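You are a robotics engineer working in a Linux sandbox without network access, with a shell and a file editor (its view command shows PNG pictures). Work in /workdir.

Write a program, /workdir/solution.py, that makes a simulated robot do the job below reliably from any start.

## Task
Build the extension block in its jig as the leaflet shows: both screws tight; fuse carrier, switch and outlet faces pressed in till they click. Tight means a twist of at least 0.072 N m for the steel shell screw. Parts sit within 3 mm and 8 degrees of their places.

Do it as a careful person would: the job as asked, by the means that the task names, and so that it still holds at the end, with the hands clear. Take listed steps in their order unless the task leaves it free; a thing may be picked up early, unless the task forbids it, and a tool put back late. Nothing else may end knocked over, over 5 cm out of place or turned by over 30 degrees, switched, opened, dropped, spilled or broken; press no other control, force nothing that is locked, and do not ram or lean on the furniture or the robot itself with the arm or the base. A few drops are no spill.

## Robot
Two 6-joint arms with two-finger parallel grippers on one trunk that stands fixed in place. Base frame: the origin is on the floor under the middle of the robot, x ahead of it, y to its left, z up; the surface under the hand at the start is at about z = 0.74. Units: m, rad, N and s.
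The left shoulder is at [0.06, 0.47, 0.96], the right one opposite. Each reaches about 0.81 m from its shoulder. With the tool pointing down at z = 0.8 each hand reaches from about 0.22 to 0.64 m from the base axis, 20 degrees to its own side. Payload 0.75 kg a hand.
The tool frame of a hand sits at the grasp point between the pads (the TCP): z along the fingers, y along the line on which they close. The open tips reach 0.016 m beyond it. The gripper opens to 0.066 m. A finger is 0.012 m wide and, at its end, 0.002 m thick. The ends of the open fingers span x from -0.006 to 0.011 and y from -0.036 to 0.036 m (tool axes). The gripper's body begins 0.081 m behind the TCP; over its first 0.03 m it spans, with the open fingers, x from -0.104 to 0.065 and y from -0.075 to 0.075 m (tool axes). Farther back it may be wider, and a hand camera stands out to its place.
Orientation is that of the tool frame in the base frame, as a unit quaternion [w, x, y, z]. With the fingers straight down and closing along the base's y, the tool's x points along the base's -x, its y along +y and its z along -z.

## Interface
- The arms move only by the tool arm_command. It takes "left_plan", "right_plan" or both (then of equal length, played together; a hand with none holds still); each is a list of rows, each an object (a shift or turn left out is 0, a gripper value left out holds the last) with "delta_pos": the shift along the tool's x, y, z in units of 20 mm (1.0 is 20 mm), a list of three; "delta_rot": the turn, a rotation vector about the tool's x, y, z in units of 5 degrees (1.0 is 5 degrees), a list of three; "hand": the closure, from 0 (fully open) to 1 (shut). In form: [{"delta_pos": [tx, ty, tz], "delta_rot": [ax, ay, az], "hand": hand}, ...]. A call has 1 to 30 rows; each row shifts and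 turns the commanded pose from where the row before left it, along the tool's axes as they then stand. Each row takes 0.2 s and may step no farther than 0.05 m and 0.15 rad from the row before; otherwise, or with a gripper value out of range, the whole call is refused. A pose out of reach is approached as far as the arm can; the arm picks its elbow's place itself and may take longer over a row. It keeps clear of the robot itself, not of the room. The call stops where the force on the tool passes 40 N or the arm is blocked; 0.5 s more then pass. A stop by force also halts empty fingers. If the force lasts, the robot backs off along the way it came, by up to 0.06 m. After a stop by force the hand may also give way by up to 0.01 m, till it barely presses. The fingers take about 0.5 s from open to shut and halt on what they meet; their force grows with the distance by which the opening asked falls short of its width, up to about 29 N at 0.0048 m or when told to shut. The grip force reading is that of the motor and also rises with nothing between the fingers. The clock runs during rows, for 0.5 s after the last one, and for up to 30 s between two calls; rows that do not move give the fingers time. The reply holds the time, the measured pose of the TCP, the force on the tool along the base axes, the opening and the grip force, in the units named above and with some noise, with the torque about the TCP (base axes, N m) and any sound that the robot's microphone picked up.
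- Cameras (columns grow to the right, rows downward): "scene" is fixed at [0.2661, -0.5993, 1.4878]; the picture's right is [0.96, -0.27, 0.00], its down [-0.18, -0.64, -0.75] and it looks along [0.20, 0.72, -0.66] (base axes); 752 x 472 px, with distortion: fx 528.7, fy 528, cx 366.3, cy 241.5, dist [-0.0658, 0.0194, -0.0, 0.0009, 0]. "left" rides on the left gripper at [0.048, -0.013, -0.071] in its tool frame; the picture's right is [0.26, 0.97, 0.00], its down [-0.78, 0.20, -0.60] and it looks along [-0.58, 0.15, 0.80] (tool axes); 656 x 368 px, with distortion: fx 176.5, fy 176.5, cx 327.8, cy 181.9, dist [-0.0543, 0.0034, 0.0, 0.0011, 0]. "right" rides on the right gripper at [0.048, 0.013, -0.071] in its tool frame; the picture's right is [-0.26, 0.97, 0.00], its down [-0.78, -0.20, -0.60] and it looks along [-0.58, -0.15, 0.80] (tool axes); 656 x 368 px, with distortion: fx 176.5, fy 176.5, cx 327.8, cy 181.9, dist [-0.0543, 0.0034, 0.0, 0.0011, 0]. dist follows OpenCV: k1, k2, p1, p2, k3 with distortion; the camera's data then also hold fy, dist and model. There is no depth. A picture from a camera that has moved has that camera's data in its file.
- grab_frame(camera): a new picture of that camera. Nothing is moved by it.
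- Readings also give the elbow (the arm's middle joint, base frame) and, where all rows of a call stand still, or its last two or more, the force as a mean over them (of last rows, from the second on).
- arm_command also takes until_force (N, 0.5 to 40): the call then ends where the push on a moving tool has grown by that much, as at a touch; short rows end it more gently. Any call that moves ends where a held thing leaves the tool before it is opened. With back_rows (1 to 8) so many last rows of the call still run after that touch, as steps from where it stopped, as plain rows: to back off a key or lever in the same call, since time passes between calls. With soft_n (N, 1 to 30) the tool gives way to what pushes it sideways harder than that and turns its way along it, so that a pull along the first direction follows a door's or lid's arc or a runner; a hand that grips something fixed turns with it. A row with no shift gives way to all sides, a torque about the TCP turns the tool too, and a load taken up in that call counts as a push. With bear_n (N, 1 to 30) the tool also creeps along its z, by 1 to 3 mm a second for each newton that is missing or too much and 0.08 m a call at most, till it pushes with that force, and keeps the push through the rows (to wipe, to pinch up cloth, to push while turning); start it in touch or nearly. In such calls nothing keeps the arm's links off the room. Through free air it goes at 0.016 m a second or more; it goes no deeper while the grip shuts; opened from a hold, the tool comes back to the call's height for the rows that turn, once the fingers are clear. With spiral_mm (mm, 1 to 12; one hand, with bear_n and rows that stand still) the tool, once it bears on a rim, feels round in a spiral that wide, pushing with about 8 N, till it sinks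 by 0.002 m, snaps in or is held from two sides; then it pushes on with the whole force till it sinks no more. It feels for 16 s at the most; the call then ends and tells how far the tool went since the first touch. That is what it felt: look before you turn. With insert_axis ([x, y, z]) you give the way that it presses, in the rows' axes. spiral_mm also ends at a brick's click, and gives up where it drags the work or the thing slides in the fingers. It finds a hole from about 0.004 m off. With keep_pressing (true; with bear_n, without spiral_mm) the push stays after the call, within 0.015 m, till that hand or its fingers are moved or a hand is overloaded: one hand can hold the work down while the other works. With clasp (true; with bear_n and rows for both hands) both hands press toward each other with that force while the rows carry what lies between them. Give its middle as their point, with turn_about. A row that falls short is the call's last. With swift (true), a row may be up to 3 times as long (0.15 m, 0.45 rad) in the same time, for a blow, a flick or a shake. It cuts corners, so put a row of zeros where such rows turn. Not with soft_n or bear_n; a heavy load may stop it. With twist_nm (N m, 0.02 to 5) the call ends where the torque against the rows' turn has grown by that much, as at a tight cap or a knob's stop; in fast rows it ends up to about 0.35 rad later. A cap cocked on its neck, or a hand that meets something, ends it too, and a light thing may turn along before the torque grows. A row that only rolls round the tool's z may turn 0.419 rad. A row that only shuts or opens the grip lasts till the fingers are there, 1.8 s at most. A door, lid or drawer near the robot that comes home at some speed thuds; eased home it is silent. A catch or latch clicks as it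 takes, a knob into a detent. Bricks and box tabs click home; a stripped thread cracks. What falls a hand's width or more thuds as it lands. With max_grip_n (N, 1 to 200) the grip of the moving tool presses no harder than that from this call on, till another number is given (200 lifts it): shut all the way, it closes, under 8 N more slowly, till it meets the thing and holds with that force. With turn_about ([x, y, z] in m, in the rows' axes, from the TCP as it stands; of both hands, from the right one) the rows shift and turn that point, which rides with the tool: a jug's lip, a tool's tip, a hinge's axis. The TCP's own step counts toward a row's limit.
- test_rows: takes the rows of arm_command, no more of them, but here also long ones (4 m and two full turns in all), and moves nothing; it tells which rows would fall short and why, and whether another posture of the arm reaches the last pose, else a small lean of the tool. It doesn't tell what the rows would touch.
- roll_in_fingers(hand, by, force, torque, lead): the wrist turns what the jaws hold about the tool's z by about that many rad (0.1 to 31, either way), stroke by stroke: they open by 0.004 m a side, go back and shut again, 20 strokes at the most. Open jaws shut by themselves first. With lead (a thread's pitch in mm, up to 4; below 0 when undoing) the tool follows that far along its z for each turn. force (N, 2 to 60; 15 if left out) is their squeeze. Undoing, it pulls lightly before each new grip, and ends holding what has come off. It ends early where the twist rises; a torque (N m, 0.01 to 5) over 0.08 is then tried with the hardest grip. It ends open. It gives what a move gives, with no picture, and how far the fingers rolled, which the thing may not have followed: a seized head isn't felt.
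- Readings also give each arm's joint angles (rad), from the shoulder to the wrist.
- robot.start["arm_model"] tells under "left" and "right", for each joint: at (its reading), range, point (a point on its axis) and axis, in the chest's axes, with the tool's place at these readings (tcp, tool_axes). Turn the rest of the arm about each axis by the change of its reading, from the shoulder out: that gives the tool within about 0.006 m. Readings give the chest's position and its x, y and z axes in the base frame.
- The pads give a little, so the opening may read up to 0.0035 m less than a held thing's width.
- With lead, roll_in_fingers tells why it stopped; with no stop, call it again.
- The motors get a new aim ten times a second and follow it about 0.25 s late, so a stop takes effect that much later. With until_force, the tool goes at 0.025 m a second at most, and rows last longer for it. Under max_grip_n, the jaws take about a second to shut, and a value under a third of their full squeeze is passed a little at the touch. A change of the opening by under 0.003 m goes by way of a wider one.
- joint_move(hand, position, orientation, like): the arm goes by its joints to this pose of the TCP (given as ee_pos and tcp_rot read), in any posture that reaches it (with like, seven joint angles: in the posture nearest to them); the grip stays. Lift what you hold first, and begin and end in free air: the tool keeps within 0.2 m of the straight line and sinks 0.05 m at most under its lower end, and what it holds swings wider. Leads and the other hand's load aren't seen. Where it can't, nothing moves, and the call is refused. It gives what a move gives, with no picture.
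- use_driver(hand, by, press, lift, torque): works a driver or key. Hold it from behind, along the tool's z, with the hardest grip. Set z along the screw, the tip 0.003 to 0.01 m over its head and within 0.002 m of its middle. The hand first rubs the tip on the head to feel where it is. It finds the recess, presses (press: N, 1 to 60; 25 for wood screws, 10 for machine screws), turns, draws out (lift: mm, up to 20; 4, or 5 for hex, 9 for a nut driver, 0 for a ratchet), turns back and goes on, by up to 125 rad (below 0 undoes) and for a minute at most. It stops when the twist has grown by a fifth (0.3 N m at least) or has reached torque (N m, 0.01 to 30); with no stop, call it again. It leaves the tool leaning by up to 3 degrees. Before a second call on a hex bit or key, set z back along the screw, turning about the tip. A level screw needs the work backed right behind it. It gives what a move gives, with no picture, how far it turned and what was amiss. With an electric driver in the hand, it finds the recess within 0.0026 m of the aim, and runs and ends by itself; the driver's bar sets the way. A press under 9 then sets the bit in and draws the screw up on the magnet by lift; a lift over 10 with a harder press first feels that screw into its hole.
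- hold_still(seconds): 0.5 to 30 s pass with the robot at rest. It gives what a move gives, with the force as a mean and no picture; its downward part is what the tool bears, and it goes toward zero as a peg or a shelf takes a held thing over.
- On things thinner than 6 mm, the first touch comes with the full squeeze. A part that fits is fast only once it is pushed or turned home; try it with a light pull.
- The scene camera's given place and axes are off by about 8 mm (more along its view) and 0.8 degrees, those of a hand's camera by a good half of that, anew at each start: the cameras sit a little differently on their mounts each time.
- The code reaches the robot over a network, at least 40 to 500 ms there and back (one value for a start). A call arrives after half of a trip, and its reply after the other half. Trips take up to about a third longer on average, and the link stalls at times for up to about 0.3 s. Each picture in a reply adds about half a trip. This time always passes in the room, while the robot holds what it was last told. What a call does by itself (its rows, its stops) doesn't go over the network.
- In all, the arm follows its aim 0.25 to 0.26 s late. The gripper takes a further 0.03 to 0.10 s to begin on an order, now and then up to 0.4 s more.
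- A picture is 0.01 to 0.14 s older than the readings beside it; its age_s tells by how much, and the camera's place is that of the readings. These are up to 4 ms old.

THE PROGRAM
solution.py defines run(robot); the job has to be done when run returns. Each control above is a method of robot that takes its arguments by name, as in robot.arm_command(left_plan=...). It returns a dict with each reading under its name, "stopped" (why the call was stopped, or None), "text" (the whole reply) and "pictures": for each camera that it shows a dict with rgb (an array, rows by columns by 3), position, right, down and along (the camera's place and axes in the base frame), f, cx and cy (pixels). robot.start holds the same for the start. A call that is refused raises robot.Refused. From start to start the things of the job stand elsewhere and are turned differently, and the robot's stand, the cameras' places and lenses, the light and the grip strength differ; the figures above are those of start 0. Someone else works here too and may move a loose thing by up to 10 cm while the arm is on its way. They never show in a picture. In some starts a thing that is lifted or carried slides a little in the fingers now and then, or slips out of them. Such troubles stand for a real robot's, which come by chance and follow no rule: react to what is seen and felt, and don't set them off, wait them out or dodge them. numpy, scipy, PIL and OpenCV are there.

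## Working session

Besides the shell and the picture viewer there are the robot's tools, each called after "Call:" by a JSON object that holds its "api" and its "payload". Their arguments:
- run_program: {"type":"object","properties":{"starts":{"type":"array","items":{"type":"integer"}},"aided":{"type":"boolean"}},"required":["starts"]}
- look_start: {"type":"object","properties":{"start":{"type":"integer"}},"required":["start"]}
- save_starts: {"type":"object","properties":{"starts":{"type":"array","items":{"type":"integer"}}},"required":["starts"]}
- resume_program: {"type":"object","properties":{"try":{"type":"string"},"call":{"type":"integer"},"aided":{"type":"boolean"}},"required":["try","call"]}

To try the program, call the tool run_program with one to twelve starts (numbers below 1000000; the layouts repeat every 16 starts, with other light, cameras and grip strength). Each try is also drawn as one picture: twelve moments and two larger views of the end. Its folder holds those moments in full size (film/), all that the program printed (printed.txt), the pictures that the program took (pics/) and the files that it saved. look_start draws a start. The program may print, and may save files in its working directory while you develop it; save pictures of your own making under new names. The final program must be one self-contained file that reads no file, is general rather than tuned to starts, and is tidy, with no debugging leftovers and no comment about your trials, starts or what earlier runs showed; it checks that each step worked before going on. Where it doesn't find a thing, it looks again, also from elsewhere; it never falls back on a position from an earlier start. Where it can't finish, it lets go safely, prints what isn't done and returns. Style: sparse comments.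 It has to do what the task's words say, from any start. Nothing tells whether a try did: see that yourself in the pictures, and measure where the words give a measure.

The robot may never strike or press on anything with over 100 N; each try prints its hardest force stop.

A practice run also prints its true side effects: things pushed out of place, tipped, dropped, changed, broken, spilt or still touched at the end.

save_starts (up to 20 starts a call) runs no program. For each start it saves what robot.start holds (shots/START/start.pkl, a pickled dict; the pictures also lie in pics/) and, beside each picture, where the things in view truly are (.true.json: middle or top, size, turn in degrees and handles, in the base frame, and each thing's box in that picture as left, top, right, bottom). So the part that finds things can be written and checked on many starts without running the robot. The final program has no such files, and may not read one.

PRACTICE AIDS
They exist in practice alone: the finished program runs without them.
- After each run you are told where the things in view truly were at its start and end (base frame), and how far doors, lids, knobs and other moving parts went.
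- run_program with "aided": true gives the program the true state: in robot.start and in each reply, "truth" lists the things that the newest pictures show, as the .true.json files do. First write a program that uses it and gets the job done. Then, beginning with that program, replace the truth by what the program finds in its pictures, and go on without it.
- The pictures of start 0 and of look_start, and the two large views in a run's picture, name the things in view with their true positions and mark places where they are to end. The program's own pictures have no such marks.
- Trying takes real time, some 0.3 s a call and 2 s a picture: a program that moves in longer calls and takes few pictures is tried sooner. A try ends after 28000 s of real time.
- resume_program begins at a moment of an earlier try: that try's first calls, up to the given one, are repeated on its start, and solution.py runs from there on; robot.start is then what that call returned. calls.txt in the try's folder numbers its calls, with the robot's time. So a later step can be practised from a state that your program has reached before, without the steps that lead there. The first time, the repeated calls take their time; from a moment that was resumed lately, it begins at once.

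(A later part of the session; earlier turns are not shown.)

```bash
cd /workdir/src; cat 20_vision.py 30_room.py 40_arm.py
```

```text
# ---------------------------------------------------------------- pictures

class View:
    """One picture, with the camera's pose T and a mask of what the fingers hide."""

    def __init__(self, picture, T):
        self.rgb, self.T = picture['rgb'], T
        self.K = np.array([[picture['f'], 0, picture['cx']], [0, picture['fy'], picture['cy']], [0, 0, 1]])
        self.dist = np.array(picture['dist'], float)
        self.mask = np.zeros(self.rgb.shape[:2], bool)
        self.cache = {}

    def project(self, points):
        c = (np.asarray(points) - self.T[:3, 3]) @ self.T[:3, :3]
        depth = np.maximum(c[..., 2], .3 * norm(c))
        x, y = c[..., 0] / depth, c[..., 1] / depth
        r = x * x + y * y
        k1, k2, p1, p2, k3 = self.dist
        g = 1 + r * (k1 + r * (k2 + r * k3))
        return np.stack([self.K[0, 0] * (x * g + 2 * p1 * x * y + p2 * (r + 2 * x * x)) + self.K[0, 2],
                         self.K[1, 1] * (y * g + p1 * (r + 2 * y * y) + 2 * p2 * x * y) + self.K[1, 2]], -1)

    def rays(self, pixels):
        flat = cv2.undistortPointsIter(np.array(pixels, float).reshape(-1, 1, 2), self.K, self.dist, None, None,
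                                       (3, 20, 1e-7)).reshape(-1, 2)
        return unit(np.c_[flat, np.ones(len(flat))] @ self.T[:3, :3].T)

    def sees(self, points):
        offset = np.asarray(points) - self.T[:3, 3]
        uv = self.project(points)
        inner = np.clip(uv, 3, np.array(self.mask.shape[::-1]) - 4)
        index = inner.round().astype(int)
        return ((offset @ self.T[:3, 2] > .33 * norm(offset)) & (uv == inner).all(-1)
                & ~self.mask[index[..., 1], index[..., 0]])

    def channel(self, name):
        if name not in self.cache:
            self.cache[name] = CHANNELS[name](self).astype(np.float32)
        return self.cache[name]

    def gradient(self, name, blur):
        if (name, blur) not in self.cache:
            image = cv2.GaussianBlur(self.channel(name), (0, 0), blur)
            self.cache[name, blur] = [np.atleast_3d(g) * blur for g in np.gradient(image, axis=(1, 0))]
        return self.cache[name, blur]


def greenness(view):
    rgb = cv2.GaussianBlur(view.rgb.astype(np.float32), (0, 0), .8)
    return np.clip((rgb[..., 1] - rgb[..., 0]) / (rgb[..., 1] + rgb[..., 0] + 20), -.1, .12) * 2


CHANNELS = {
    'colour': lambda view: np.sqrt(view.rgb / np.float32(255) + .02),
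    'log': lambda view: np.log(view.rgb.mean(2) + 60),
    'green': greenness,
}


def sample(image, uv, how=cv2.INTER_CUBIC):
    uv = uv.astype(np.float32)
    return cv2.remap(image, uv[..., 0], uv[..., 1], how, borderMode=cv2.BORDER_REPLICATE)


def edge_peaks(image, uv, normal, span, polarity):
    """Offsets and strengths of the edges met along each normal; a known polarity damps the others."""
    steps = np.arange(-span - 1, span + 1.01, .5)
    line = uv[:, None] + steps[None, :, None] * normal[:, None]
    along = normal[:, None, ::-1] * [1, -1]
    profile = np.atleast_3d(sum(sample(image, line + k * along) for k in (-1, 0, 1)) / 3)
    change = profile[:, 2:] - profile[:, :-2]
    g = np.sqrt((change ** 2).mean(2)) * np.where(change.mean(2) * polarity[:, None] < 0, .15, 1)
    before, middle, after = g[:, :-2], g[:, 1:-1], g[:, 2:]
    peak = (middle >= before) & (middle > after)
    return steps[2:-2] + peak * .25 * (after - before) / np.maximum(2 * middle - after - before, 1e-6), middle * peak


def edge_terms(view, T, edges, span, channel, polar):
    """For each edge sample: how the pose moves it in the picture, the peaks near it, and its weight."""
    points = apply(T, edges.points)
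    uv = view.project(points)
    slope = np.stack([view.project(points + 1e-5 * axis) - uv for axis in (X, Y, Z)], 1) * 1e5
    along = np.einsum('nk,nkj->nj', edges.spans @ T[:3, :3].T, slope)
    normal = unit(along[:, ::-1] * [1, -1])
    push = np.einsum('nkj,nj->nk', slope, normal)
    sign = np.where((push * (edges.side @ T[:3, :3].T)).sum(1) < 0, -1, 1)[:, None]
    offsets, strengths = edge_peaks(view.channel(channel), uv, normal * sign, span, edges.shade * polar)
    return np.c_[push, np.cross(points - T[:3, 3], push)] * sign, offsets, strengths, np.minimum(norm(along) / 3, 1)


def pull_to_edges(terms, span, prior, moved):
    """The step that best takes the samples to their peaks, its certainty, and each sample's support."""
    J, offsets, strengths, length = (np.concatenate(part) for part in zip(*terms))
    appeal = strengths ** 2.5 / (strengths ** 2 + .03 ** 2)
    step = np.zeros(len(prior))
    for scale in np.geomspace(span * .7, max(.4, span * .25), 6):
        pull = appeal * np.exp(-.5 * ((offsets - (J @ step)[:, None]) / scale) ** 2)
        total = pull.sum(1)
        support = length * total / (total + .08)
        weighted = J * (support / (3 * scale ** 2))[:, None]
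        info = weighted.T @ J
        step = np.linalg.solve(info + prior, weighted.T @ ((pull * offsets).sum(1) / (total + 1e-9)) - prior @ moved)
    return step, Record(info=info, score=support.sum() / length.sum(), count=length.sum())


def certainty(spread, axes=np.eye(3)):
    """spread: a pose's doubt in mm and degrees along the axes."""
    frame = np.kron(np.eye(2), axes)
    return frame @ np.diag(1 / (np.array(spread) * np.repeat([MM, DEG], 3)) ** 2) @ frame.T


def fit(shape, T, views, spread, spans=(5, 3, 2, 1.5), axes=np.eye(3), channel='colour', polar=False):
    """Moves the shape onto the pictures' edges."""
    start, result = T, Record(T=T, score=0, info=np.zeros((6, 6)), count=0)
    for k, span in enumerate(spans):
        if k % 3 == 0:
            seen = [(view, edges) for view in views for edges in [shape.edges(T, view)] if len(edges.points) > 5]
        if seen:
            terms = [edge_terms(view, T, edges, span, channel, polar) for view, edges in seen]
            step, result = pull_to_edges(terms, span, certainty(spread, axes), gap(start, T))
            result.T = T = nudged(T, step)
    return result


def lattice(reach, step):
    return np.array(list(itertools.product(*[np.arange(-(r // step), r // step + 1) * step for r in reach]))) * MM


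def edge_match(shape, T, views, shifts, blur=1., channel='colour', polar=False, most=120):
    """How well the shape's edges lie on the pictures' edges, for each of the shifts."""
    total, weight = np.zeros(len(shifts)), 1e-9
    for view in views:
        edges = shape.edges(T, view)
        if len(edges.points) < 6:
            continue
        few = slice(None, None, 1 + len(edges.points) // most)
        points = apply(T, edges.points[few])
        uv = view.project(points)
        along = view.project(points + edges.spans[few] @ T[:3, :3].T) - uv
        length = norm(along) * few.step
        normal = unit(along[:, ::-1] * [1, -1])
        aside = view.project(points + .1 * MM * unit(edges.side[few]) @ T[:3, :3].T) - uv
        nx, ny = (normal * np.sign((aside * normal).sum(1))[:, None]).T[..., None].astype(np.float32)
        moved = view.project((points + shifts[:, None]).astype(np.float32))
        gx, gy = (np.atleast_3d(sample(g, moved, cv2.INTER_LINEAR)) for g in view.gradient(channel, blur))
        across, aslant = gx * nx + gy * ny, gx * ny - gy * nx
        strength = np.maximum(np.sqrt((across ** 2).mean(2)) - np.sqrt((aslant ** 2).mean(2)), 0)
        if polar:
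            strength *= across.mean(2) * edges.shade[few] >= 0
        total += strength / (strength + .015) @ length
        weight += length.sum()
    return total / weight


class FingerOutline:
    def __init__(self, width):
        rows = [np.c_[np.linspace(a, b, n), np.tile(np.r_[unit(b - a) * 4, np.cross(Y, unit(b - a)) * turn], (n, 1))]
                for sign in (-1, 1) for *ends, n, turn in FINGER_LINES for a, b in [on_finger(ends, sign, width)]]
        self.rows = np.vstack(rows) * MM

    def edges(self, T, view):
        rows = self.rows[view.sees(apply(T, self.rows[:, :3]))]
        return Record(points=rows[:, :3], spans=rows[:, 3:6], side=rows[:, 6:], shade=np.ones(len(rows)))


def find_mount(views, width):
    """Where the camera truly sits on the hand, from the fingers' outline; the views hold its given place."""
    fingers, shifts = FingerOutline(width), lattice((13, 13, 13), 1.5)
    match = edge_match(fingers, np.eye(4), views, shifts, 2., 'log', True) - (norm(shifts) / .08) ** 2
    found = fit(fingers, pose(p=shifts[match.argmax()]), views, (3, 3, 3, .3, .3, .3), (6, 4, 3, 2, 2), channel='log',
                polar=True)
    return inv(found.T) @ views[0].T, found.score


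def hand_mask(view, mount, width):
    fingers = Shape([on_finger(solid, sign, width) for sign in (-1, 1) for solid in FINGER], step=100)
    rows, columns = view.mask.shape
    pixels = np.mgrid[1.5:rows:4, 1.5:columns:4][::-1].reshape(2, -1).T
    hit = fingers.cast(mount[:3, 3], view.rays(pixels) @ view.T[:3, :3] @ mount[:3, :3].T)[0] < 9
    soft = cv2.resize(hit.reshape(rows // 4, columns // 4).astype(np.float32), (columns, rows))
    return cv2.GaussianBlur(soft, (0, 0), 2.5) > .1


# ---------------------------------------------------------------- what the arms must keep clear of

def finger_points():
    points = []
    for back in (0, 3, 7, 12, 18, 26, 36, 48, 62, 78):
        slope = min(back, 72)
        points += list(fill((-1.3 - .36 * slope, 8.3 + .26 * slope), (.1 * slope, min(2.4 + .44 * slope, 26)),
                            (16 - back, 16 - back), 5 + back / 4))
    return np.array(points)


FINGER_POINTS = finger_points()
HAND_POINTS = np.vstack([fill((-26, 26), (-62, 62), (-100, -84), 18), fill((30, 60), (-22, 22), (-100, -76), 16),
                         fill((-104, -62), (-19, 19), (-125, -96), 14), fill((-60, 28), (-26, 26), (-150, -105), 24)])


@functools.lru_cache(200)
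def hand_points(width):
    return np.vstack([on_finger(FINGER_POINTS, sign, width) for sign in (-1, 1)] + [HAND_POINTS]) * MM


def block(frame, x, y, z, radius=0, name=''):
    """A box given by its ranges in the frame (mm), grown by the radius."""
    low, high = np.array([x, y, z], float).T
    return Record(T=frame @ pose(p=(low + high) / 2 * MM), half=(high - low) / 2 * MM, radius=radius * MM, name=name)


def around(frame, points, name=''):
    return block(frame, *zip(points.min(0), points.max(0)), name=name)


def driver(frame, x, y):
    return [block(frame, (x, x), (y, y), (122, 196), 17, 'driver'), block(frame, (x, x), (y, y), (58, 120), 4, 'driver'),
            around(frame, box(x, y, 30, 30, 0, 58), 'driver')]


TALL = ('bench', 'leaflet', 'driver')


class Obstacles:
    def __init__(self, blocks):
        self.blocks, self.nearby = blocks, {}
        self.R = np.hstack([b.T[:3, :3] for b in blocks]).astype(np.float32)
        self.origin = np.hstack([b.T[:3, 3] @ b.T[:3, :3] for b in blocks]).astype(np.float32)
        self.half = np.hstack([b.half for b in blocks]).astype(np.float32)
        self.radius = np.array([b.radius for b in blocks], np.float32)

    def near(self, point, reach):
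        key = tuple((point / .04).round())
        if key not in self.nearby:
            close = self.distances(np.array([key]) * .04)[0] < reach
            self.nearby[key] = Obstacles([b for b, keep in zip(self.blocks, close) if keep or b.name in TALL])
        return self.nearby[key]

    def distances(self, points):
        """From each point to each block; below zero inside."""
        d = (np.abs(points.astype(np.float32) @ self.R - self.origin) - self.half).reshape(len(points), -1, 3)
        outside = np.maximum(d, 0)
        inside = np.minimum(np.maximum(np.maximum(d[..., 0], d[..., 1]), d[..., 2]), 0)
        return np.sqrt(np.einsum('nbk,nbk->nb', outside, outside)) + inside - self.radius

    def arm_clearance(self, side, q, points):
        T, elbow, wrist, _ = chain(side, q)
        links = np.vstack([np.linspace(elbow, wrist, 13), np.linspace(wrist, wrist + .06 * T[:3, 2], 4)])
        return min(self.distances(apply(T, points)).min(), self.distances(links).min() - .033)

    def hide(self, eye, points):
        """Whether a block stands between the eye and each point."""
        steps = np.linspace(.12, .9, 14)[:, None, None]
        between = (points + (eye - points) * steps).reshape(-1, 3)
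        return (self.distances(between).min(1) < 0).reshape(len(steps), -1).any(0)


# ---------------------------------------------------------------- one arm

class Trouble(Exception):
    """A step did not work out; the caller looks again and retries."""


OPEN = .066
STIFFNESS = np.array([65, 200, 200, 40, 200, 13])
RANDOM = np.random.default_rng(0)
PARKED = {side: pose(downward(np.pi), [.27, sign * .47, 1.09]) for side, sign in (('left', 1), ('right', -1))}


def quaternion_pose(position, q):
    w, v = q[0], np.array(q[1:], float)
    return pose(rot(unit(v) * 2 * np.arctan2(norm(v), w)), position)


def camera_pose(picture):
    u, _, vt = np.linalg.svd(np.array([picture['right'], picture['down'], picture['along']]).T)
    return pose(u @ vt, picture['position'])


def between(A, B, step, turn=.08):
    """Poses on the straight way from A to B, without A."""
    way = gap(A, B)
    n = int(max(1, np.ceil(norm(way[:3]) / step), np.ceil(norm(way[3:]) / turn)))
    return [nudged(A, way * k / n) for k in range(1, n + 1)]


class Arm:
    """Poses are true ones: the readings plus the joint offsets that the calibration finds."""

    def __init__(self, robot, side):
        self.robot, self.side = robot, side
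        self.offset = np.zeros(6)
        self.read(robot.start)
        self.aim, self.goal = self.read_pose, self.q
        self.heading = self.slack = self.lag = np.zeros(6)
        self.opening, self.load = OPEN, None
        self.picture = robot.start['pictures'][side]
        self.given_mount = inv(self.read_pose) @ camera_pose(self.picture)
        self.mount = self.seen_mount = self.given_mount
        self.masks = {}

    def read(self, reply):
        self.reply = reply
        self.read_pose = quaternion_pose(reply[self.side + '_ee_pos'], reply[self.side + '_tcp_rot'])
        self.width = reply[self.side + '_gripper_width']

    @property
    def q(self):
        return inverse(self.side, self.read_pose) + self.offset

    @property
    def T(self):
        return forward(self.side, self.q)

    def points(self):
        return hand_points(self.opening) if self.load is None else np.vstack([hand_points(self.opening), self.load])

    def friction(self, q):
        """How far each joint's command has to lead it."""
        reach = np.hypot(*(chain(self.side, q)[2] - SHOULDER[self.side])[:2])
        band = .003 + .02 * reach
        return np.array([0, -band, .006, 0, -.006, 0]) + self.heading * [.0046, band, .007, .0035, .003, .005]

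    def send(self, aims, hand=None, **options):
        """Plays commanded poses; returns why the arm stopped early, if it did."""
        steps, self.heard = [], ''
        for T in aims:
            steps += between(steps[-1] if steps else self.aim, T, .047, .145)
        for first in range(0, len(steps), 30):
            rows = []
            for T in steps[first:first + 30]:
                move, self.aim = inv(self.aim) @ T, T
                rows.append({'delta_pos': (move[:3, 3] / .02).tolist(), 'delta_rot': (rotvec(move) / (5 * DEG)).tolist()})
                if hand is not None:
                    rows[-1]['hand'] = float(hand)
            self.read(self.robot.arm_command(**{self.side + '_plan': rows}, **options))
            self.heard += self.reply['text']
            if self.reply['stopped']:
                self.aim, self.goal = self.read_pose, self.q
                return self.reply['stopped']

    def play(self, path, opening=None, force=(0, 0, 0), **options):
        """Follows joint positions, leading each joint by its friction and by the force to be exerted."""
        aims = []
        for q, push in zip(path, np.broadcast_to(force, (len(path), 3))):
            self.slack = np.clip(self.slack + (q - self.goal) / 5e-4, -1, 1)
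            self.heading, self.goal = np.where(np.abs(self.slack) == 1, self.slack, self.heading), q
            lead = jacobian(self.side, q, forward(self.side, q)[:3, 3])[:3].T @ push / STIFFNESS
            aims.append(forward(self.side, q - self.offset + self.friction(q) + self.lag + lead))
        if opening is not None:
            self.opening = opening
        return self.send(aims, None if opening is None else 1 - opening / OPEN, **options)

    def move(self, *poses, step=.012, **options):
        return self.play(self.line(*poses, step=step), **options)

    def stay(self, rows, **options):
        return self.play([self.goal] * rows, **options)

    def trim(self):
        """Learns from how far the free arm has missed its goal, and goes on from where it is."""
        self.lag = np.clip(self.lag + (self.goal - self.q) * [0, .8, .6, .6, .6, .6], -.02, .02)
        self.goal = self.q

    def line(self, *poses, step=.012, start=None):
        path, T = [], forward(self.side, self.goal) if start is None else start
        for goal in poses:
            path += [inverse(self.side, P) for P in between(T, goal, step)]
            T = goal
        return path

    def sweep(self, q0, q1, step=.012):
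        """The straight way in joint space, without its start."""
        probes = [forward(self.side, q) for q in np.linspace(q0, q1, 5)]
        steps = np.array([gap(a, b) for a, b in zip(probes, probes[1:])])
        n = int(np.ceil(4 * max(norm(steps[:, :3]).max(), norm(steps[:, 3:]).max() * .15, 1e-6) / step))
        return np.linspace(q0, q1, n + 1)[1:]

    def raised(self, q, height):
        T = forward(self.side, q)
        T[2, 3] = max(T[2, 3], height)
        inward = unit((SHOULDER[self.side] - T[:3, 3]) * [1, 1, 0])
        for pull in np.arange(0, .2, .01):
            if inverse(self.side, shifted(T, inward * pull))[2] > .6:
                break
        return np.clip(inverse(self.side, shifted(T, inward * pull)), LOWEST, HIGHEST)

    def route(self, goal, obstacles, margin):
        """Joint positions between which the straight ways to the goal are free, or None."""
        points, start = self.points(), self.goal
        ends = [(obstacles.arm_clearance(self.side, q, points), forward(self.side, q)[:3, 3]) for q in (start, goal)]

        def free(q):
            tip = forward(self.side, q)[:3, 3]
            need = min(margin, *(clearance - .002 + .1 * norm(tip - end) for clearance, end in ends))
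            return obstacles.arm_clearance(self.side, q, points) > need

        def clear(*way):
            return all(free(q) for a, b in zip(way, way[1:]) for path in [self.sweep(a, b)]
                       for k in (2, 0, 1, 3) for q in path[k::4])

        low = max(end[2] for _, end in ends)
        for via in [[]] + [[self.raised(start, z), self.raised(goal, z)] for z in (low + .025, .88, .94, 1.02) if z > low]:
            if clear(start, *via, goal):
                return [start, *via, goal]
        trees = [[start]], [[goal]]
        for k in range(500):
            own, other = trees[k % 2], trees[1 - k % 2]
            way = own[RANDOM.integers(len(own))]
            step = (RANDOM.normal(size=6) + [0, 0, 1, 0, 0, 0]) * [.04, .04, .04, .2, .2, .4] * RANDOM.uniform(.2, 1.3)
            q = inverse(self.side, nudged(forward(self.side, way[-1]), step))
            if allowed(q) and norm(q - way[-1]) < 1.5 and clear(way[-1], q):
                own.append(way + [q])
                rest = min(other, key=lambda end: norm(end[-1] - q) - 5 * forward(self.side, end[-1])[2, 3])
                if clear(q, rest[-1]):
                    way = (own[-1] + rest[::-1])[::1 - 2 * (k % 2)]
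                    for i in range(len(way) - 2, 0, -1):
                        if clear(way[i - 1], way[i + 1]):
                            del way[i]
                    return way

    def paced(self, way, obstacles):
        """One joint position for each row; slow where there is little room."""
        points, rows = self.points(), []
        for a, b in zip(way, way[1:]):
            path = np.vstack([a, self.sweep(a, b)])
            poses = [forward(self.side, q) for q in path]
            steps = np.array([gap(P, Q) for P, Q in zip(poses, poses[1:])])
            speed = np.clip([.7 * obstacles.arm_clearance(self.side, q, points) for q in path[1:]], .012, .036)
            time = np.r_[0, np.cumsum(np.maximum(norm(steps[:, :3]), norm(steps[:, 3:]) * .27) / speed + 1e-6)]
            ticks = np.linspace(0, time[-1], int(time[-1]) + 2)[1:]
            rows += [a + (b - a) * share for share in np.interp(ticks, time, np.linspace(0, 1, len(time)))] + [b]
        return rows

    def look(self):
        self.picture = self.robot.grab_frame(camera=self.side)['pictures'][self.side]
        return self.view()

    def view(self):
        view = View(self.picture, np.eye(4))
        view.arm, view.width = self, self.width
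        view.read_q = inverse(self.side, camera_pose(self.picture) @ inv(self.given_mount))
        self.locate(view)
        key = round(self.width / MM)
        if key not in self.masks:
            self.masks[key] = hand_mask(view, self.seen_mount, key * MM)
        view.mask = self.masks[key]
        return view

    def locate(self, view):
        view.tool = forward(self.side, view.read_q + self.offset)
        view.T = view.tool @ self.mount

    def find_camera(self, pictures):
        self.seen_mount, score = find_mount([View(p, self.given_mount) for p in pictures], self.width)
        self.mount, self.masks = self.seen_mount, {}
        return score
```

```bash
cd /workdir/src; cat 50_survey.py 60_handling.py 70_board.py
```

```text
# ---------------------------------------------------------------- finding the board, calibrating, looking around

USUAL_JIG = at(550, 20, 752, -90 * DEG)
AREA = ((-330, 350), (-290, 190))
DOUBT = np.r_[np.tile([.025] * 3 + [.06] * 3 + [.0006] * 3 + [.004] * 3, 2), .1, .1, .002, .1]


def find_mat(view):
    """The jig's pose from one picture, without more than a rough idea of where it stands."""
    cell = 8
    xs, ys = np.arange(-520, 521, cell), np.arange(-380, 301, cell)
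    ground = np.stack([*np.meshgrid(xs, ys), np.zeros((len(ys), len(xs)))], -1) * MM
    fits = []
    for yaw in np.arange(-12, 13, 4) * DEG:
        frame = USUAL_JIG @ at(yaw=yaw)
        points = apply(frame, ground)
        green = np.where(sample(view.channel('green'), view.project(points)) > .06, 1., -1.) * view.sees(points)
        inner, outer = (cv2.boxFilter(green, -1, ((MAT[2] + rim) // cell | 1, (MAT[3] + rim) // cell | 1), normalize=False)
                        for rim in (0, 80))
        score = (3 * inner - 2 * outer) - 1e3 * (norm(ground - [0, MAT[1] * MM, 0]) > .2)
        row, column = np.unravel_index(score.argmax(), score.shape)
        fits.append((score.max(), frame @ at(xs[column], ys[row] - MAT[1])))
    results = []
    for _, T in sorted(fits, key=lambda f: -f[0])[:3]:
        results.append(fit(MAT_SHAPE, T, [view], (25, 25, 15, 4, 4, 4), (24, 18, 12, 8, 5, 3), channel='green', polar=True))
    return max(results, key=lambda r: r.score)


class Survey:
    """Keeps the arms calibrated against the board and plans where to look from."""

    def __init__(self, robot):
        self.arms = {side: Arm(robot, side) for side in SHOULDER}
        self.jig = self.home = USUAL_JIG
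        self.views, self.solution = [], np.zeros(len(DOUBT))

    def furniture(self, sunk=0):
        home, jig = self.home, self.jig
        leaflet = home @ pose(rot(-X * 30 * DEG), np.array([0, 128, -BOARD_THICKNESS]) * MM)
        return ([block(home, (-900, 900), (-300, 500), (-100, -BOARD_THICKNESS - sunk), name='bench'),
                 block(leaflet, (-245, 245), (0, 30), (0, 300), name='leaflet'),
                 block(leaflet, (250, 830), (-10, 30), (0, 300), name='leaflet'),
                 block(leaflet, (-800, -320), (-20, 30), (0, 300), name='leaflet'),
                 block(home, (312, 850), (-170, 80), (-12, 0), name='neighbour'),
                 block(home, (350, 850), (-170, 80), (0, 40), name='neighbour'),
                 block(home, (-770, -330), (-150, 50), (-12, 0), name='neighbour'),
                 block(home, (-770, -348), (-150, 50), (0, 42), name='neighbour'),
                 around(jig, box(*BOARD, -20, -sunk), 'board')]
                + driver(home, 334, 24) + driver(jig, 237, -107)
                + [around(jig, solid, 'fixture') for solid in STOPS + FIXTURES[:2]])

    def obstacles(self):
        return Obstacles(self.furniture() + [block(self.jig, (-300, 330), (-280, 130), (0, 35))])

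    def go(self, arm, goal, opening=None, margin=.02):
        for other in self.arms.values():
            if other is not arm and norm(other.T[:3, 3] - PARKED[other.side][:3, 3]) > .05:
                self.travel(other, inverse(other.side, PARKED[other.side]), None, margin)
        self.travel(arm, goal, opening, margin)

    def travel(self, arm, goal, opening, margin):
        obstacles = self.obstacles()
        way = arm.route(goal, obstacles, margin)
        if way is None:
            raise Trouble('no free way')
        arm.lag = np.zeros(6)
        if arm.play(arm.paced(way, obstacles), opening):
            raise Trouble('the arm was stopped on its way')

    def adopt(self, x):
        """x: joint offsets, camera mounts and the jig's pose, each in units of its doubt."""
        self.solution, x = x, x * DOUBT
        for arm, own in zip(self.arms.values(), x[:24].reshape(2, 12)):
            arm.goal = arm.goal - arm.offset + own[:6]
            arm.offset, arm.mount = own[:6], nudged(arm.seen_mount, own[6:], .016 * Z)
        self.jig = self.home = nudged(USUAL_JIG, np.r_[x[24:27], 0, 0, x[27]])
        for view in self.views:
            view.arm.locate(view)

    def slopes(self):
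        """How the jig moves, as each view has it, with the calibration's unknowns."""
        x, jig, cameras, columns = self.solution, self.jig, [view.T for view in self.views], []
        for change in np.eye(len(x)) * .01:
            self.adopt(x + change)
            columns.append([gap(jig, T @ inv(view.T) @ self.jig) * 100 for T, view in zip(cameras, self.views)])
        self.adopt(x)
        return np.transpose(columns, (1, 2, 0))

    def calibrate(self, spans, shell=True):
        """Brings the mat's and the lower shell's edges into place in all views at once."""
        slopes = self.slopes()
        for span in spans:
            terms = []
            for view, slope in zip(self.views, slopes):
                for shape, channel in [(MAT_SHAPE, 'green')] + [(LOWER, 'colour')] * (shell and span < 7):
                    edges = shape.edges(self.jig, view)
                    if len(edges.points) > 5:
                        J, *rest = edge_terms(view, self.jig, edges, span, channel, True)
                        terms.append((J @ slope, *rest))
            self.adopt(self.solution + pull_to_edges(terms, span, np.eye(len(DOUBT)) * 4, self.solution)[0])

    def start_from(self, view, jig):
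        """Makes the calibration agree with the jig as the newest view shows it."""
        seen, weight = inv(view.T) @ jig, certainty((1, 1, 1, .5, .5, .5))
        for _ in range(3):
            slopes = self.slopes()
            info = np.eye(len(DOUBT)) + sum(slope.T @ weight @ slope for slope in slopes)
            pull = slopes[-1].T @ weight @ gap(self.jig, view.T @ seen)
            self.adopt(self.solution + np.linalg.solve(info, pull - self.solution))

    def first_look(self, arm):
        sign = np.sign(SHOULDER[arm.side][1])
        for x, y, z, yaw, pitch in ((.44, .13, 1.05, 0, -25), (.4, .05, 1.08, 0, -35), (.36, .15, 1.08, 180, 0),
                                    (.45, .2, 1.08, -40, -30)):
            goal = inverse(arm.side, pose(downward(sign * yaw * DEG, pitch * DEG), [x, sign * y, z]))
            self.go(arm, goal, OPEN)
            pictures = [arm.picture]
            arm.look()
            arm.find_camera(pictures + [arm.picture])
            view = arm.view()
            found = find_mat(view)
            if found.score > .5:
                self.views.append(view)
                self.start_from(view, found.T)
                return self.calibrate((6, 4, 3))
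        raise Trouble('the work board was not found')

    def sight(self, arm, q, points, obstacles):
        """Pixels per millimetre with which the camera would show each point."""
        view = View(arm.picture, forward(arm.side, q) @ arm.mount)
        view.mask = arm.masks[min(arm.masks, key=lambda key: abs(key * MM - arm.opening))]
        offset = view.T[:3, 3] - points
        sharp = view.K[0, 0] * MM / norm(offset) * np.sqrt(np.maximum(unit(offset)[:, 2], 0)) * view.sees(points)
        good = sharp > 0
        if good.any():
            sharp[good] *= ~obstacles.hide(view.T[:3, 3], points[good])
        return sharp

    def viewpoints(self, arm, targets, distances, count, margin):
        """Random free arm positions that have one of the targets in view."""
        obstacles, points, found = self.obstacles(), arm.points(), []
        for _ in range(40 * count):
            R = rot(level(RANDOM.uniform(0, 360) * DEG) * RANDOM.uniform(0, 38) * DEG)
            R = R @ downward(RANDOM.uniform(0, 360) * DEG)
            eye = arm.mount[:3, 3] + unit(Z + X * RANDOM.uniform(-.3, .1)) * RANDOM.uniform(*distances)
            q = inverse(arm.side, pose(R, targets[RANDOM.integers(len(targets))] - R @ eye))
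            if allowed(q) and q[2] > .6 and q[4] > .5 and obstacles.arm_clearance(arm.side, q, points) > margin:
                found.append(q)
                if len(found) == count:
                    break
        return found

    def scan(self):
        """Looks at the whole work area from several sides with both hands, calibrating on the way."""
        xs, ys = (np.arange(low + 20, high, 40) for low, high in AREA)
        cells = np.array([[x, y, 0] for x in xs for y in ys]) * MM
        best = np.zeros((2, len(cells)))
        for arm in self.arms['left'], self.arms['right']:
            self.first_look(arm)
            points = apply(self.jig, cells)
            mine = norm(points - SHOULDER[arm.side]) < norm(points - SHOULDER[arm.side] * [1, -1, 1]) + .03
            tall = Obstacles(driver(self.home, 334, 24) + driver(self.jig, 237, -107))
            options = self.viewpoints(arm, points[mine], (.16, .32), 150, .04)
            sights = np.minimum([self.sight(arm, q, points, tall) for q in options], .85) ** 2
            chosen = []
            for _ in range(7):
                worth = (np.maximum(sights, best[0]) + .6 * np.clip(sights, best[1], best[0])) @ (.2 + mine)
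                worth[chosen] = 0
                chosen.append(worth.argmax())
                best = np.sort(np.vstack([best, sights[chosen[-1]]]), 0)[:0:-1]
            left = [options[k] for k in chosen]
            for done in range(len(left)):
                q = left.pop(int(np.argmin([norm((q - arm.goal) * [3, 3, 2, 1, 1, 1]) for q in left])))
                try:
                    self.go(arm, q, margin=.035)
                except Trouble:
                    continue
                self.views.append(arm.look())
                self.calibrate((16, 10, 6) if done < 3 else (8, 4))
        self.calibrate((4, 3, 2, 1.5))


# ---------------------------------------------------------------- picking up and setting down

SHELL_BLOCKS = (walls(0, 214, 50, 3, 0, RIM) + [box(0, 0, 214, 50, 0, 7)] + [box(x, 0, 10, 10, 0, 27) for x in SCREW_X]
                + [box(a * 94, b * 23.3, 8, 2.4, 0, 20) for a in (-1, 1) for b in (-1, 1)])


class Part:
    def __init__(self, kind, T):
        self.kind, self.T, self.seat, self.held = kind, T, None, False

    @property
    def centre(self):
        return apply(self.T, self.kind.middle)

    def block(self):
        return around(self.T, self.kind.shape.corners / MM, 'part')


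def masked(view, solids):
    """The view with the given convex solids blanked out."""
    mask = view.mask.astype(np.uint8)
    for points in solids:
        if view.sees(points).any():
            hull = cv2.convexHull(view.project(points).round().astype(np.int32))
            cv2.fillConvexPoly(mask, hull, 1)
            cv2.polylines(mask, [hull], True, 1, 4)
    view = copy.copy(view)
    view.mask = mask > 0
    return view


def solids_of(parts):
    return [apply(part.T, solid * MM) for part in parts for solid in part.kind.shape.solids]


def search(kind, starts, views, shifts, spread, axes=np.eye(3), tries=3, blur=1.2):
    """The best fit from the starting poses, each tried at all the shifts."""
    rough = []
    for T in starts:
        match = edge_match(kind.shape, T, views, shifts, blur)
        rough.append((match.max(), shifted(T, shifts[match.argmax()])))
    rough.sort(key=lambda entry: -entry[0])
    return max((fit(kind.shape, T, views, spread, (3, 2, 1.5), axes) for _, T in rough[:tries]), key=lambda r: r.score)


def inside_board(points):
    """How far each point (jig frame) lies within the board's outline."""
    return (np.array(BOARD[2:]) / 2 * MM - np.abs(points[..., :2] - np.array(BOARD[:2]) * MM)).min(-1)


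class Handling(Survey):
    def __init__(self, robot):
        super().__init__(robot)
        self.parts = []

    def obstacles(self, without=None, sunk=0):
        if not self.parts:
            return super().obstacles()
        return Obstacles(self.furniture(sunk) + [around(self.jig, solid, 'shell') for solid in SHELL_BLOCKS]
                         + [part.block() for part in self.parts if part is not without and not part.held])

    def ease(self, arm, T, width, obstacles, gaps=(.012, .007)):
        """The cost of having the fingers around a thing at this tool pose, and the opening for it."""
        if T[2, 2] > -.5:
            return None
        q = inverse(arm.side, T)
        if q[2] < .62 or not allowed(q) or abs(q[5]) > 2.8 or q[4] < .4:
            return None
        cost = 3 * max(.8 - q[2], 0) + 4 * (1 + T[2, 2]) + 2 * max(abs(q[5]) - 2.5, 0)
        near = obstacles.near(T[:3, 3], .12)
        shut = near.arm_clearance(arm.side, q, hand_points(width))
        if shut < .001:
            return None
        best = None
        for k, opening in enumerate(np.minimum(width + np.array(gaps), OPEN)):
            points = hand_points(opening)
            room = min(shut, near.distances(apply(T, points)).min())
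            if room > .001:
                body = near.distances(apply(T, HAND_POINTS * MM)).min()
                above = near.distances(apply(shifted(T, .015 * Z), points)).min()
                extra = (.4 * k + (max(.005 - min(room, above), 0) / .0025) ** 2 + (max(.015 - body, 0) / .008) ** 2)
                if best is None or cost + extra < best.cost:
                    best = Record(cost=cost + extra, opening=opening)
        return best

    def pick_options(self, part, T=None, main=False):
        T, obstacles = part.T if T is None else T, self.obstacles(part, 3)
        found, slant = [], (-.5 if T[2, 2] < .98 else -.75 if part.kind is not SCREW else -.95)
        if min(norm((T[:3, 3] - shoulder)[:2]) for shoulder in SHOULDER.values()) > .6:
            slant = -.5
        for twin in part.kind.twins[:max(1, len(part.kind.twins) // 2)]:
            for grip in part.kind.grips:
                if (T @ twin @ grip.T)[2, 2] > slant or main and not (grip.main and grip.T[2, 2] < -.6):
                    continue
                for arm in self.arms.values():
                    easy = self.ease(arm, T @ twin @ grip.T, grip.width, obstacles)
                    if easy:
                        found.append(Record(arm=arm, G=twin @ grip.T, width=grip.width, opening=easy.opening,
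                                            pick_cost=easy.cost, cost=easy.cost + .12 * grip.shallow))
        return sorted(found, key=lambda option: option.cost)

    def put_cost(self, option, T, obstacles):
        easy = self.ease(option.arm, T @ option.G, option.width, obstacles, (.007,))
        return easy.cost if easy else np.inf

    def plan_seating(self, part, seat, T=None):
        """The best grip that serves both where the part lies and at its seat."""
        obstacles, best = self.obstacles(part), None
        for option in self.pick_options(part, T, True):
            if best and option.cost > best.cost:
                break
            for twin in part.kind.twins:
                cost = option.cost + 2 * self.put_cost(option, self.jig @ seat @ twin, obstacles)
                if cost < (best.cost if best else np.inf):
                    best = Record(**{**vars(option), 'cost': cost, 'goal': seat @ twin})
        return best

    def rests(self, part, R, keep_off):
        """Free places where the part can lie turned by R (jig frame), with their costs."""
        kind, obstacles = part.kind, self.obstacles(part, 20)
        skin = (kind.skin - kind.middle) @ R.T
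        found = []
        for x, y in itertools.product(range(-460, 461, 20), range(-270, -69, 20)):
            spot = np.array([x, y, 0]) * MM
            on_board = inside_board(spot) > .03 and inside_board(spot + skin).min() > -.01
            bench = apply(inv(self.home) @ self.jig, spot + skin)
            if not on_board and (inside_board(spot + skin).max() > -.015 or bench[:, 1].min() < BENCH_FRONT):
                continue
            spot[2] = -skin[:, 2].min() - (0 if on_board else BOARD_THICKNESS * MM)
            points = apply(self.jig, spot + skin)
            if not on_board and keep_off(points):
                continue
            room = obstacles.near(points.mean(0), .15).distances(points).min()
            if room > .008:
                cost = (max(.02 - room, 0) / .01) ** 2 + .6 * (not on_board) + 2 * norm(spot[:2] - [0, -.11])
                found.append((cost, pose(R, spot - R @ kind.middle)))
        return sorted(found, key=lambda entry: entry[0])

    def plan_rest(self, part, keep_off=lambda points: False, seat=None):
        """A grip and a free place to set the part down at, upright or a quarter turn nearer to that."""
        options, obstacles, plans = self.pick_options(part)[:60], self.obstacles(part, 3), []
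        tips = [np.eye(3)] if part.T[2, 2] > -.5 else [rot(axis * s * np.pi / 2) for axis in (X, Y) for s in (1, -1)]
        for tip, yaw in itertools.product(tips, np.arange(0, 360, 30) * DEG):
            best = Record(cost=np.inf)
            for cost, T in self.rests(part, rot(Z * yaw) @ tip, keep_off)[:40:2]:
                for option in options:
                    if cost + option.cost > best.cost - .3:
                        break
                    total = cost + option.cost + self.put_cost(option, self.jig @ T, obstacles)
                    if total < best.cost:
                        best = Record(**{**vars(option), 'cost': total, 'goal': T})
            if best.cost < np.inf:
                best.cost += .3 * abs(np.sin(yaw))
                plans.append(best)
        plans.sort(key=lambda plan: plan.cost)
        if seat is not None and len(tips) == 1:
            for plan in plans[:6]:
                after = self.plan_seating(part, seat, self.jig @ plan.goal)
                plan.cost += after.cost if after else 20
            plans = sorted(plans[:6], key=lambda plan: plan.cost)
        return plans[0] if plans else None

    def lower(self, arm, T, **options):
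        """Comes down on a tool pose from above, correcting on the way."""
        arm.move(shifted(T, .014 * Z), step=.009, **options)
        arm.trim()
        arm.move(shifted(T, .006 * Z), step=.003)
        arm.trim()
        return arm.move(T, step=.002)

    def rise(self, arm, height):
        arm.goal = arm.q
        T = arm.T
        return arm.play(arm.line(shifted(T, .012 * Z), step=.004)
                        + list(arm.sweep(inverse(arm.side, shifted(T, .012 * Z)), arm.raised(arm.q, T[2, 3] + height))))

    def look_at(self, arm, T, opening):
        """A picture from a little behind a grip's tool pose."""
        q = arm.raised(inverse(arm.side, T @ at(z=-30)), T[2, 3] + .04)
        self.go(arm, q, max(opening, .04), .015)
        return arm.look()

    def refit(self, part, view):
        others = [other for other in self.parts if other is not part and norm(other.centre - part.centre) < .15]
        flat = np.abs(part.T[2, :3]).max() > .995
        spread = (3, 3, .5, .5, .5, 5) if flat else (2, 2, 1.5, 4, 4, 4)
        starts = [nudged(part.T, np.r_[0, 0, 0, 0, 0, turn * DEG], part.centre) for turn in (0, -8, 8)]
        found = search(part.kind, starts, [view], lattice((6, 6, 0), 1), spread)
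        note('refit', part.kind.name, found.score, (gap(part.T, found.T) * 1e3).round(1))  #D
        picture(view, [(part.kind.shape, found.T)], 'refit')  #D
        part.T = found.T

    def see_held(self, part, arm, view, G):
        """How the part sits in the fingers."""
        T = view.tool @ inv(G)
        axes, pivot = view.tool[:3, :3], apply(view.tool, [.0034, 0, .01])
        starts = [nudged(T, np.r_[0, 0, 0, axes[:, 1] * turn * DEG], pivot) for turn in (0, -6, 6)]
        found = search(part.kind, starts, [view], lattice((4, 1, 3), .7) @ axes.T, (2, 1, 1, .7, 2, 1), axes)
        note('held', part.kind.name, found.score, (gap(inv(G), inv(view.tool) @ found.T) * 1e3).round(1))  #D
        part.T = found.T
        return inv(found.T) @ view.tool

    def pick(self, part, planner, plan=None):
        plan = plan or planner()
        for _ in range(3):
            if plan is None:
                raise Trouble(f'no way to grip the {part.kind.name}')
            arm, T = plan.arm, part.T @ plan.G
            self.refit(part, self.look_at(arm, T, plan.opening))
            easy = self.ease(arm, part.T @ plan.G, plan.width, self.obstacles(part, 3))
            if easy and easy.cost < plan.pick_cost + .7:
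                plan.opening = easy.opening
                break
            plan = planner()
            if plan and plan.arm is arm:
                break
        T = part.T @ plan.G
        note('pick', part.kind.name, arm.side, 'cost', plan.cost, 'tilt', np.arccos(-T[2, 2]) / DEG, 'q', inverse(arm.side, T))  #D
        if norm(inverse(arm.side, T) - arm.goal) > .5:
            self.look_at(arm, T, plan.opening)
        self.lower(arm, T, opening=plan.opening)
        note('  at', (gap(T, arm.T) * 1e3).round(1))  #D
        arm.stay(5, opening=0)
        G = inv(part.T) @ arm.T
        G = G @ at(y=inv(G)[1] @ np.r_[part.kind.middle, 1] / MM)
        part.held, arm.load, arm.opening = True, apply(inv(G), part.kind.skin), plan.width
        note('  width', arm.width * 1e3, (gap(T, arm.T) * 1e3).round(1))  #D
        self.rise(arm, .03)
        view = arm.look()
        plan.G = self.see_held(part, arm, view, G)
        picture(view, [(part.kind.shape, part.T)], 'held')  #D
        return plan

    def let_go(self, part, arm, G):
        part.T, part.held, arm.load = arm.T @ inv(G), False, None
        arm.goal = arm.q
        arm.stay(4, opening=min(arm.opening + .008, OPEN))
        self.rise(arm, .04)

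    def set_down(self, part, plan):
        arm, T = plan.arm, self.jig @ plan.goal
        self.go(arm, arm.raised(inverse(arm.side, T @ plan.G), (T @ plan.G)[2, 3] + .03), margin=.012)
        self.lower(arm, shifted(T @ plan.G, -.001 * Z))
        note('set down', part.kind.name, plan.goal[:3, 3] * 1e3, (gap(T @ plan.G, arm.T) * 1e3).round(1))  #D
        self.let_go(part, arm, plan.G)
        part.T = shifted(T, gap(T, part.T)[:3] * [1, 1, 0])


# ---------------------------------------------------------------- sliding the board

WORKING_JIG = at(460, 20, 752, -90 * DEG)
HANDLES = {'right': [((187, -33), 28)], 'left': [((-245, 0), 16), ((-245, 40), 16), ((-165, 0), 16)]}


class Board(Handling):
    def working_pose(self):
        """Where both screws can be reached from straight above; the neighbours limit the shift sideways."""
        x, y, z = self.home[:3, 3]
        y += np.clip(.02 - y, -.022, .035)
        while max(min(norm((np.array([x, y - s * MM, 0]) - shoulder)[:2]) for shoulder in SHOULDER.values())
                  for s in SCREW_X) > .58:
            x -= .002
        return pose(self.home[:3, :3], [x, y, z])

    def in_the_way(self, points, goal):
        return any(inside_board(apply(inv(T), points)).max() > -.008 for T in [self.jig] + between(self.jig, goal, .02))

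    def rides(self, part):
        local = inv(self.jig) @ part.T
        return (apply(local, part.kind.shape.corners)[:, 2].min() > -.003
                and inside_board(apply(local, part.kind.middle)) > (.025 if part.kind is UPPER else .006))

    def take_handle(self, arm, goal):
        obstacles = Obstacles([b for b in self.obstacles(sunk=3).blocks if b.name != 'fixture'])
        options = []
        for (point, width), yaw, pitch in itertools.product(HANDLES[arm.side], (0, np.pi), np.arange(-40, 41, 5) * DEG):
            R = downward(yaw, pitch)
            G = pose(R, (np.r_[point, 1 + 4.6 * abs(np.sin(pitch))] - R @ [3.4, 0, 16]) * MM)
            here, there = (self.ease(arm, jig @ G, width * MM, around_it) for jig, around_it in
                           ((self.jig, obstacles), (goal, Obstacles(driver(self.home, 334, 24)))))
            if here and there:
                options.append((here.cost + there.cost, here.opening, width * MM, G))
        if not options:
            raise Trouble('no way to take hold of the board')
        cost, opening, width, G = min(options, key=lambda option: option[0])
        T = self.jig @ G
        self.travel(arm, arm.raised(inverse(arm.side, T), T[2, 3] + .04), opening, .015)
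        self.lower(arm, T)
        arm.stay(5, opening=0)
        arm.opening = width
        note('handle', arm.side, cost, G[:3, 3] * 1e3, arm.width * 1e3, (gap(T, arm.T) * 1e3).round(1))  #D

    def slide(self, goal):
        """Both hands take the board by its fixtures and slide it."""
        arms, start = list(self.arms.values()), self.jig
        riders = [part for part in self.parts if self.rides(part)]
        for arm in arms:
            self.travel(arm, inverse(arm.side, PARKED[arm.side]), None, .02)
        for arm in arms:
            self.take_handle(arm, goal)
        holds = [inv(start) @ arm.T for arm in arms]
        forces = np.tile(unit(gap(start, goal)[:3]) * 4, (2, 1))
        for k, jig in enumerate(between(start, goal, .008) + [goal] * 6):
            misses = [gap(arm.T, jig @ hold)[:3] * [1, 1, 0] for arm, hold in zip(arms, holds)]
            if jig is goal and norm(misses).max() < .002:
                break
            for arm, hold, force in zip(arms, holds, forces):
                arm.move(jig @ hold, step=.003, force=force - 1.5 * Z)
            for arm, hold, force in zip(arms, holds, forces):
                force += gap(arm.T, jig @ hold)[:3] * [150, 150, 0]
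                force *= min(1, 14 / norm(force))
            note(' slide', *[(gap(arm.T, jig @ hold)[:3] * 1e3).round(1) for arm, hold in zip(arms, holds)], forces.round(1).tolist(), [a.reply[a.side + '_ft_force'] for a in arms], [a.reply['stopped'] for a in arms])  #D
        for arm in arms:
            arm.goal = arm.q
            arm.stay(2)
        for arm in arms:
            arm.stay(3, opening=arm.opening + .01)
            self.rise(arm, .04)
        self.jig = goal
        self.find_jig()
        for part in riders:
            part.T = self.jig @ inv(start) @ part.T

    def find_jig(self):
        views = []
        for arm in self.arms.values():
            sign = np.sign(SHOULDER[arm.side][1])
            T = self.jig @ pose(downward(np.pi / 2 + sign * np.pi / 2 * 0, 0), np.array([-sign * 100, -70, 150]) * MM)
            self.go(arm, arm.raised(inverse(arm.side, T), 0), OPEN)
            views.append(arm.look())
        T = fit(MAT_SHAPE, self.jig, views, (10, 10, .3, .1, .1, 3), (16, 10, 6, 3), channel='green', polar=True).T
        found = fit(LOWER, T, views, (2, 2, .3, .05, .05, 1), (4, 3, 2, 1.5), polar=True)
        note('jig', found.score, (gap(self.jig, found.T) * 1e3).round(1))  #D
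        self.jig = nudged(self.jig, gap(self.jig, found.T) * [1, 1, 0, 0, 0, 1])

    def bring_near(self):
        goal = self.working_pose()
        for part in sorted(self.parts, key=lambda part: part.kind is UPPER):
            if not self.rides(part) and self.in_the_way(apply(part.T, part.kind.skin), goal):
                planner = lambda: self.plan_rest(part, lambda points: self.in_the_way(points, goal))
                self.set_down(part, self.pick(part, planner))
        self.slide(goal)
```

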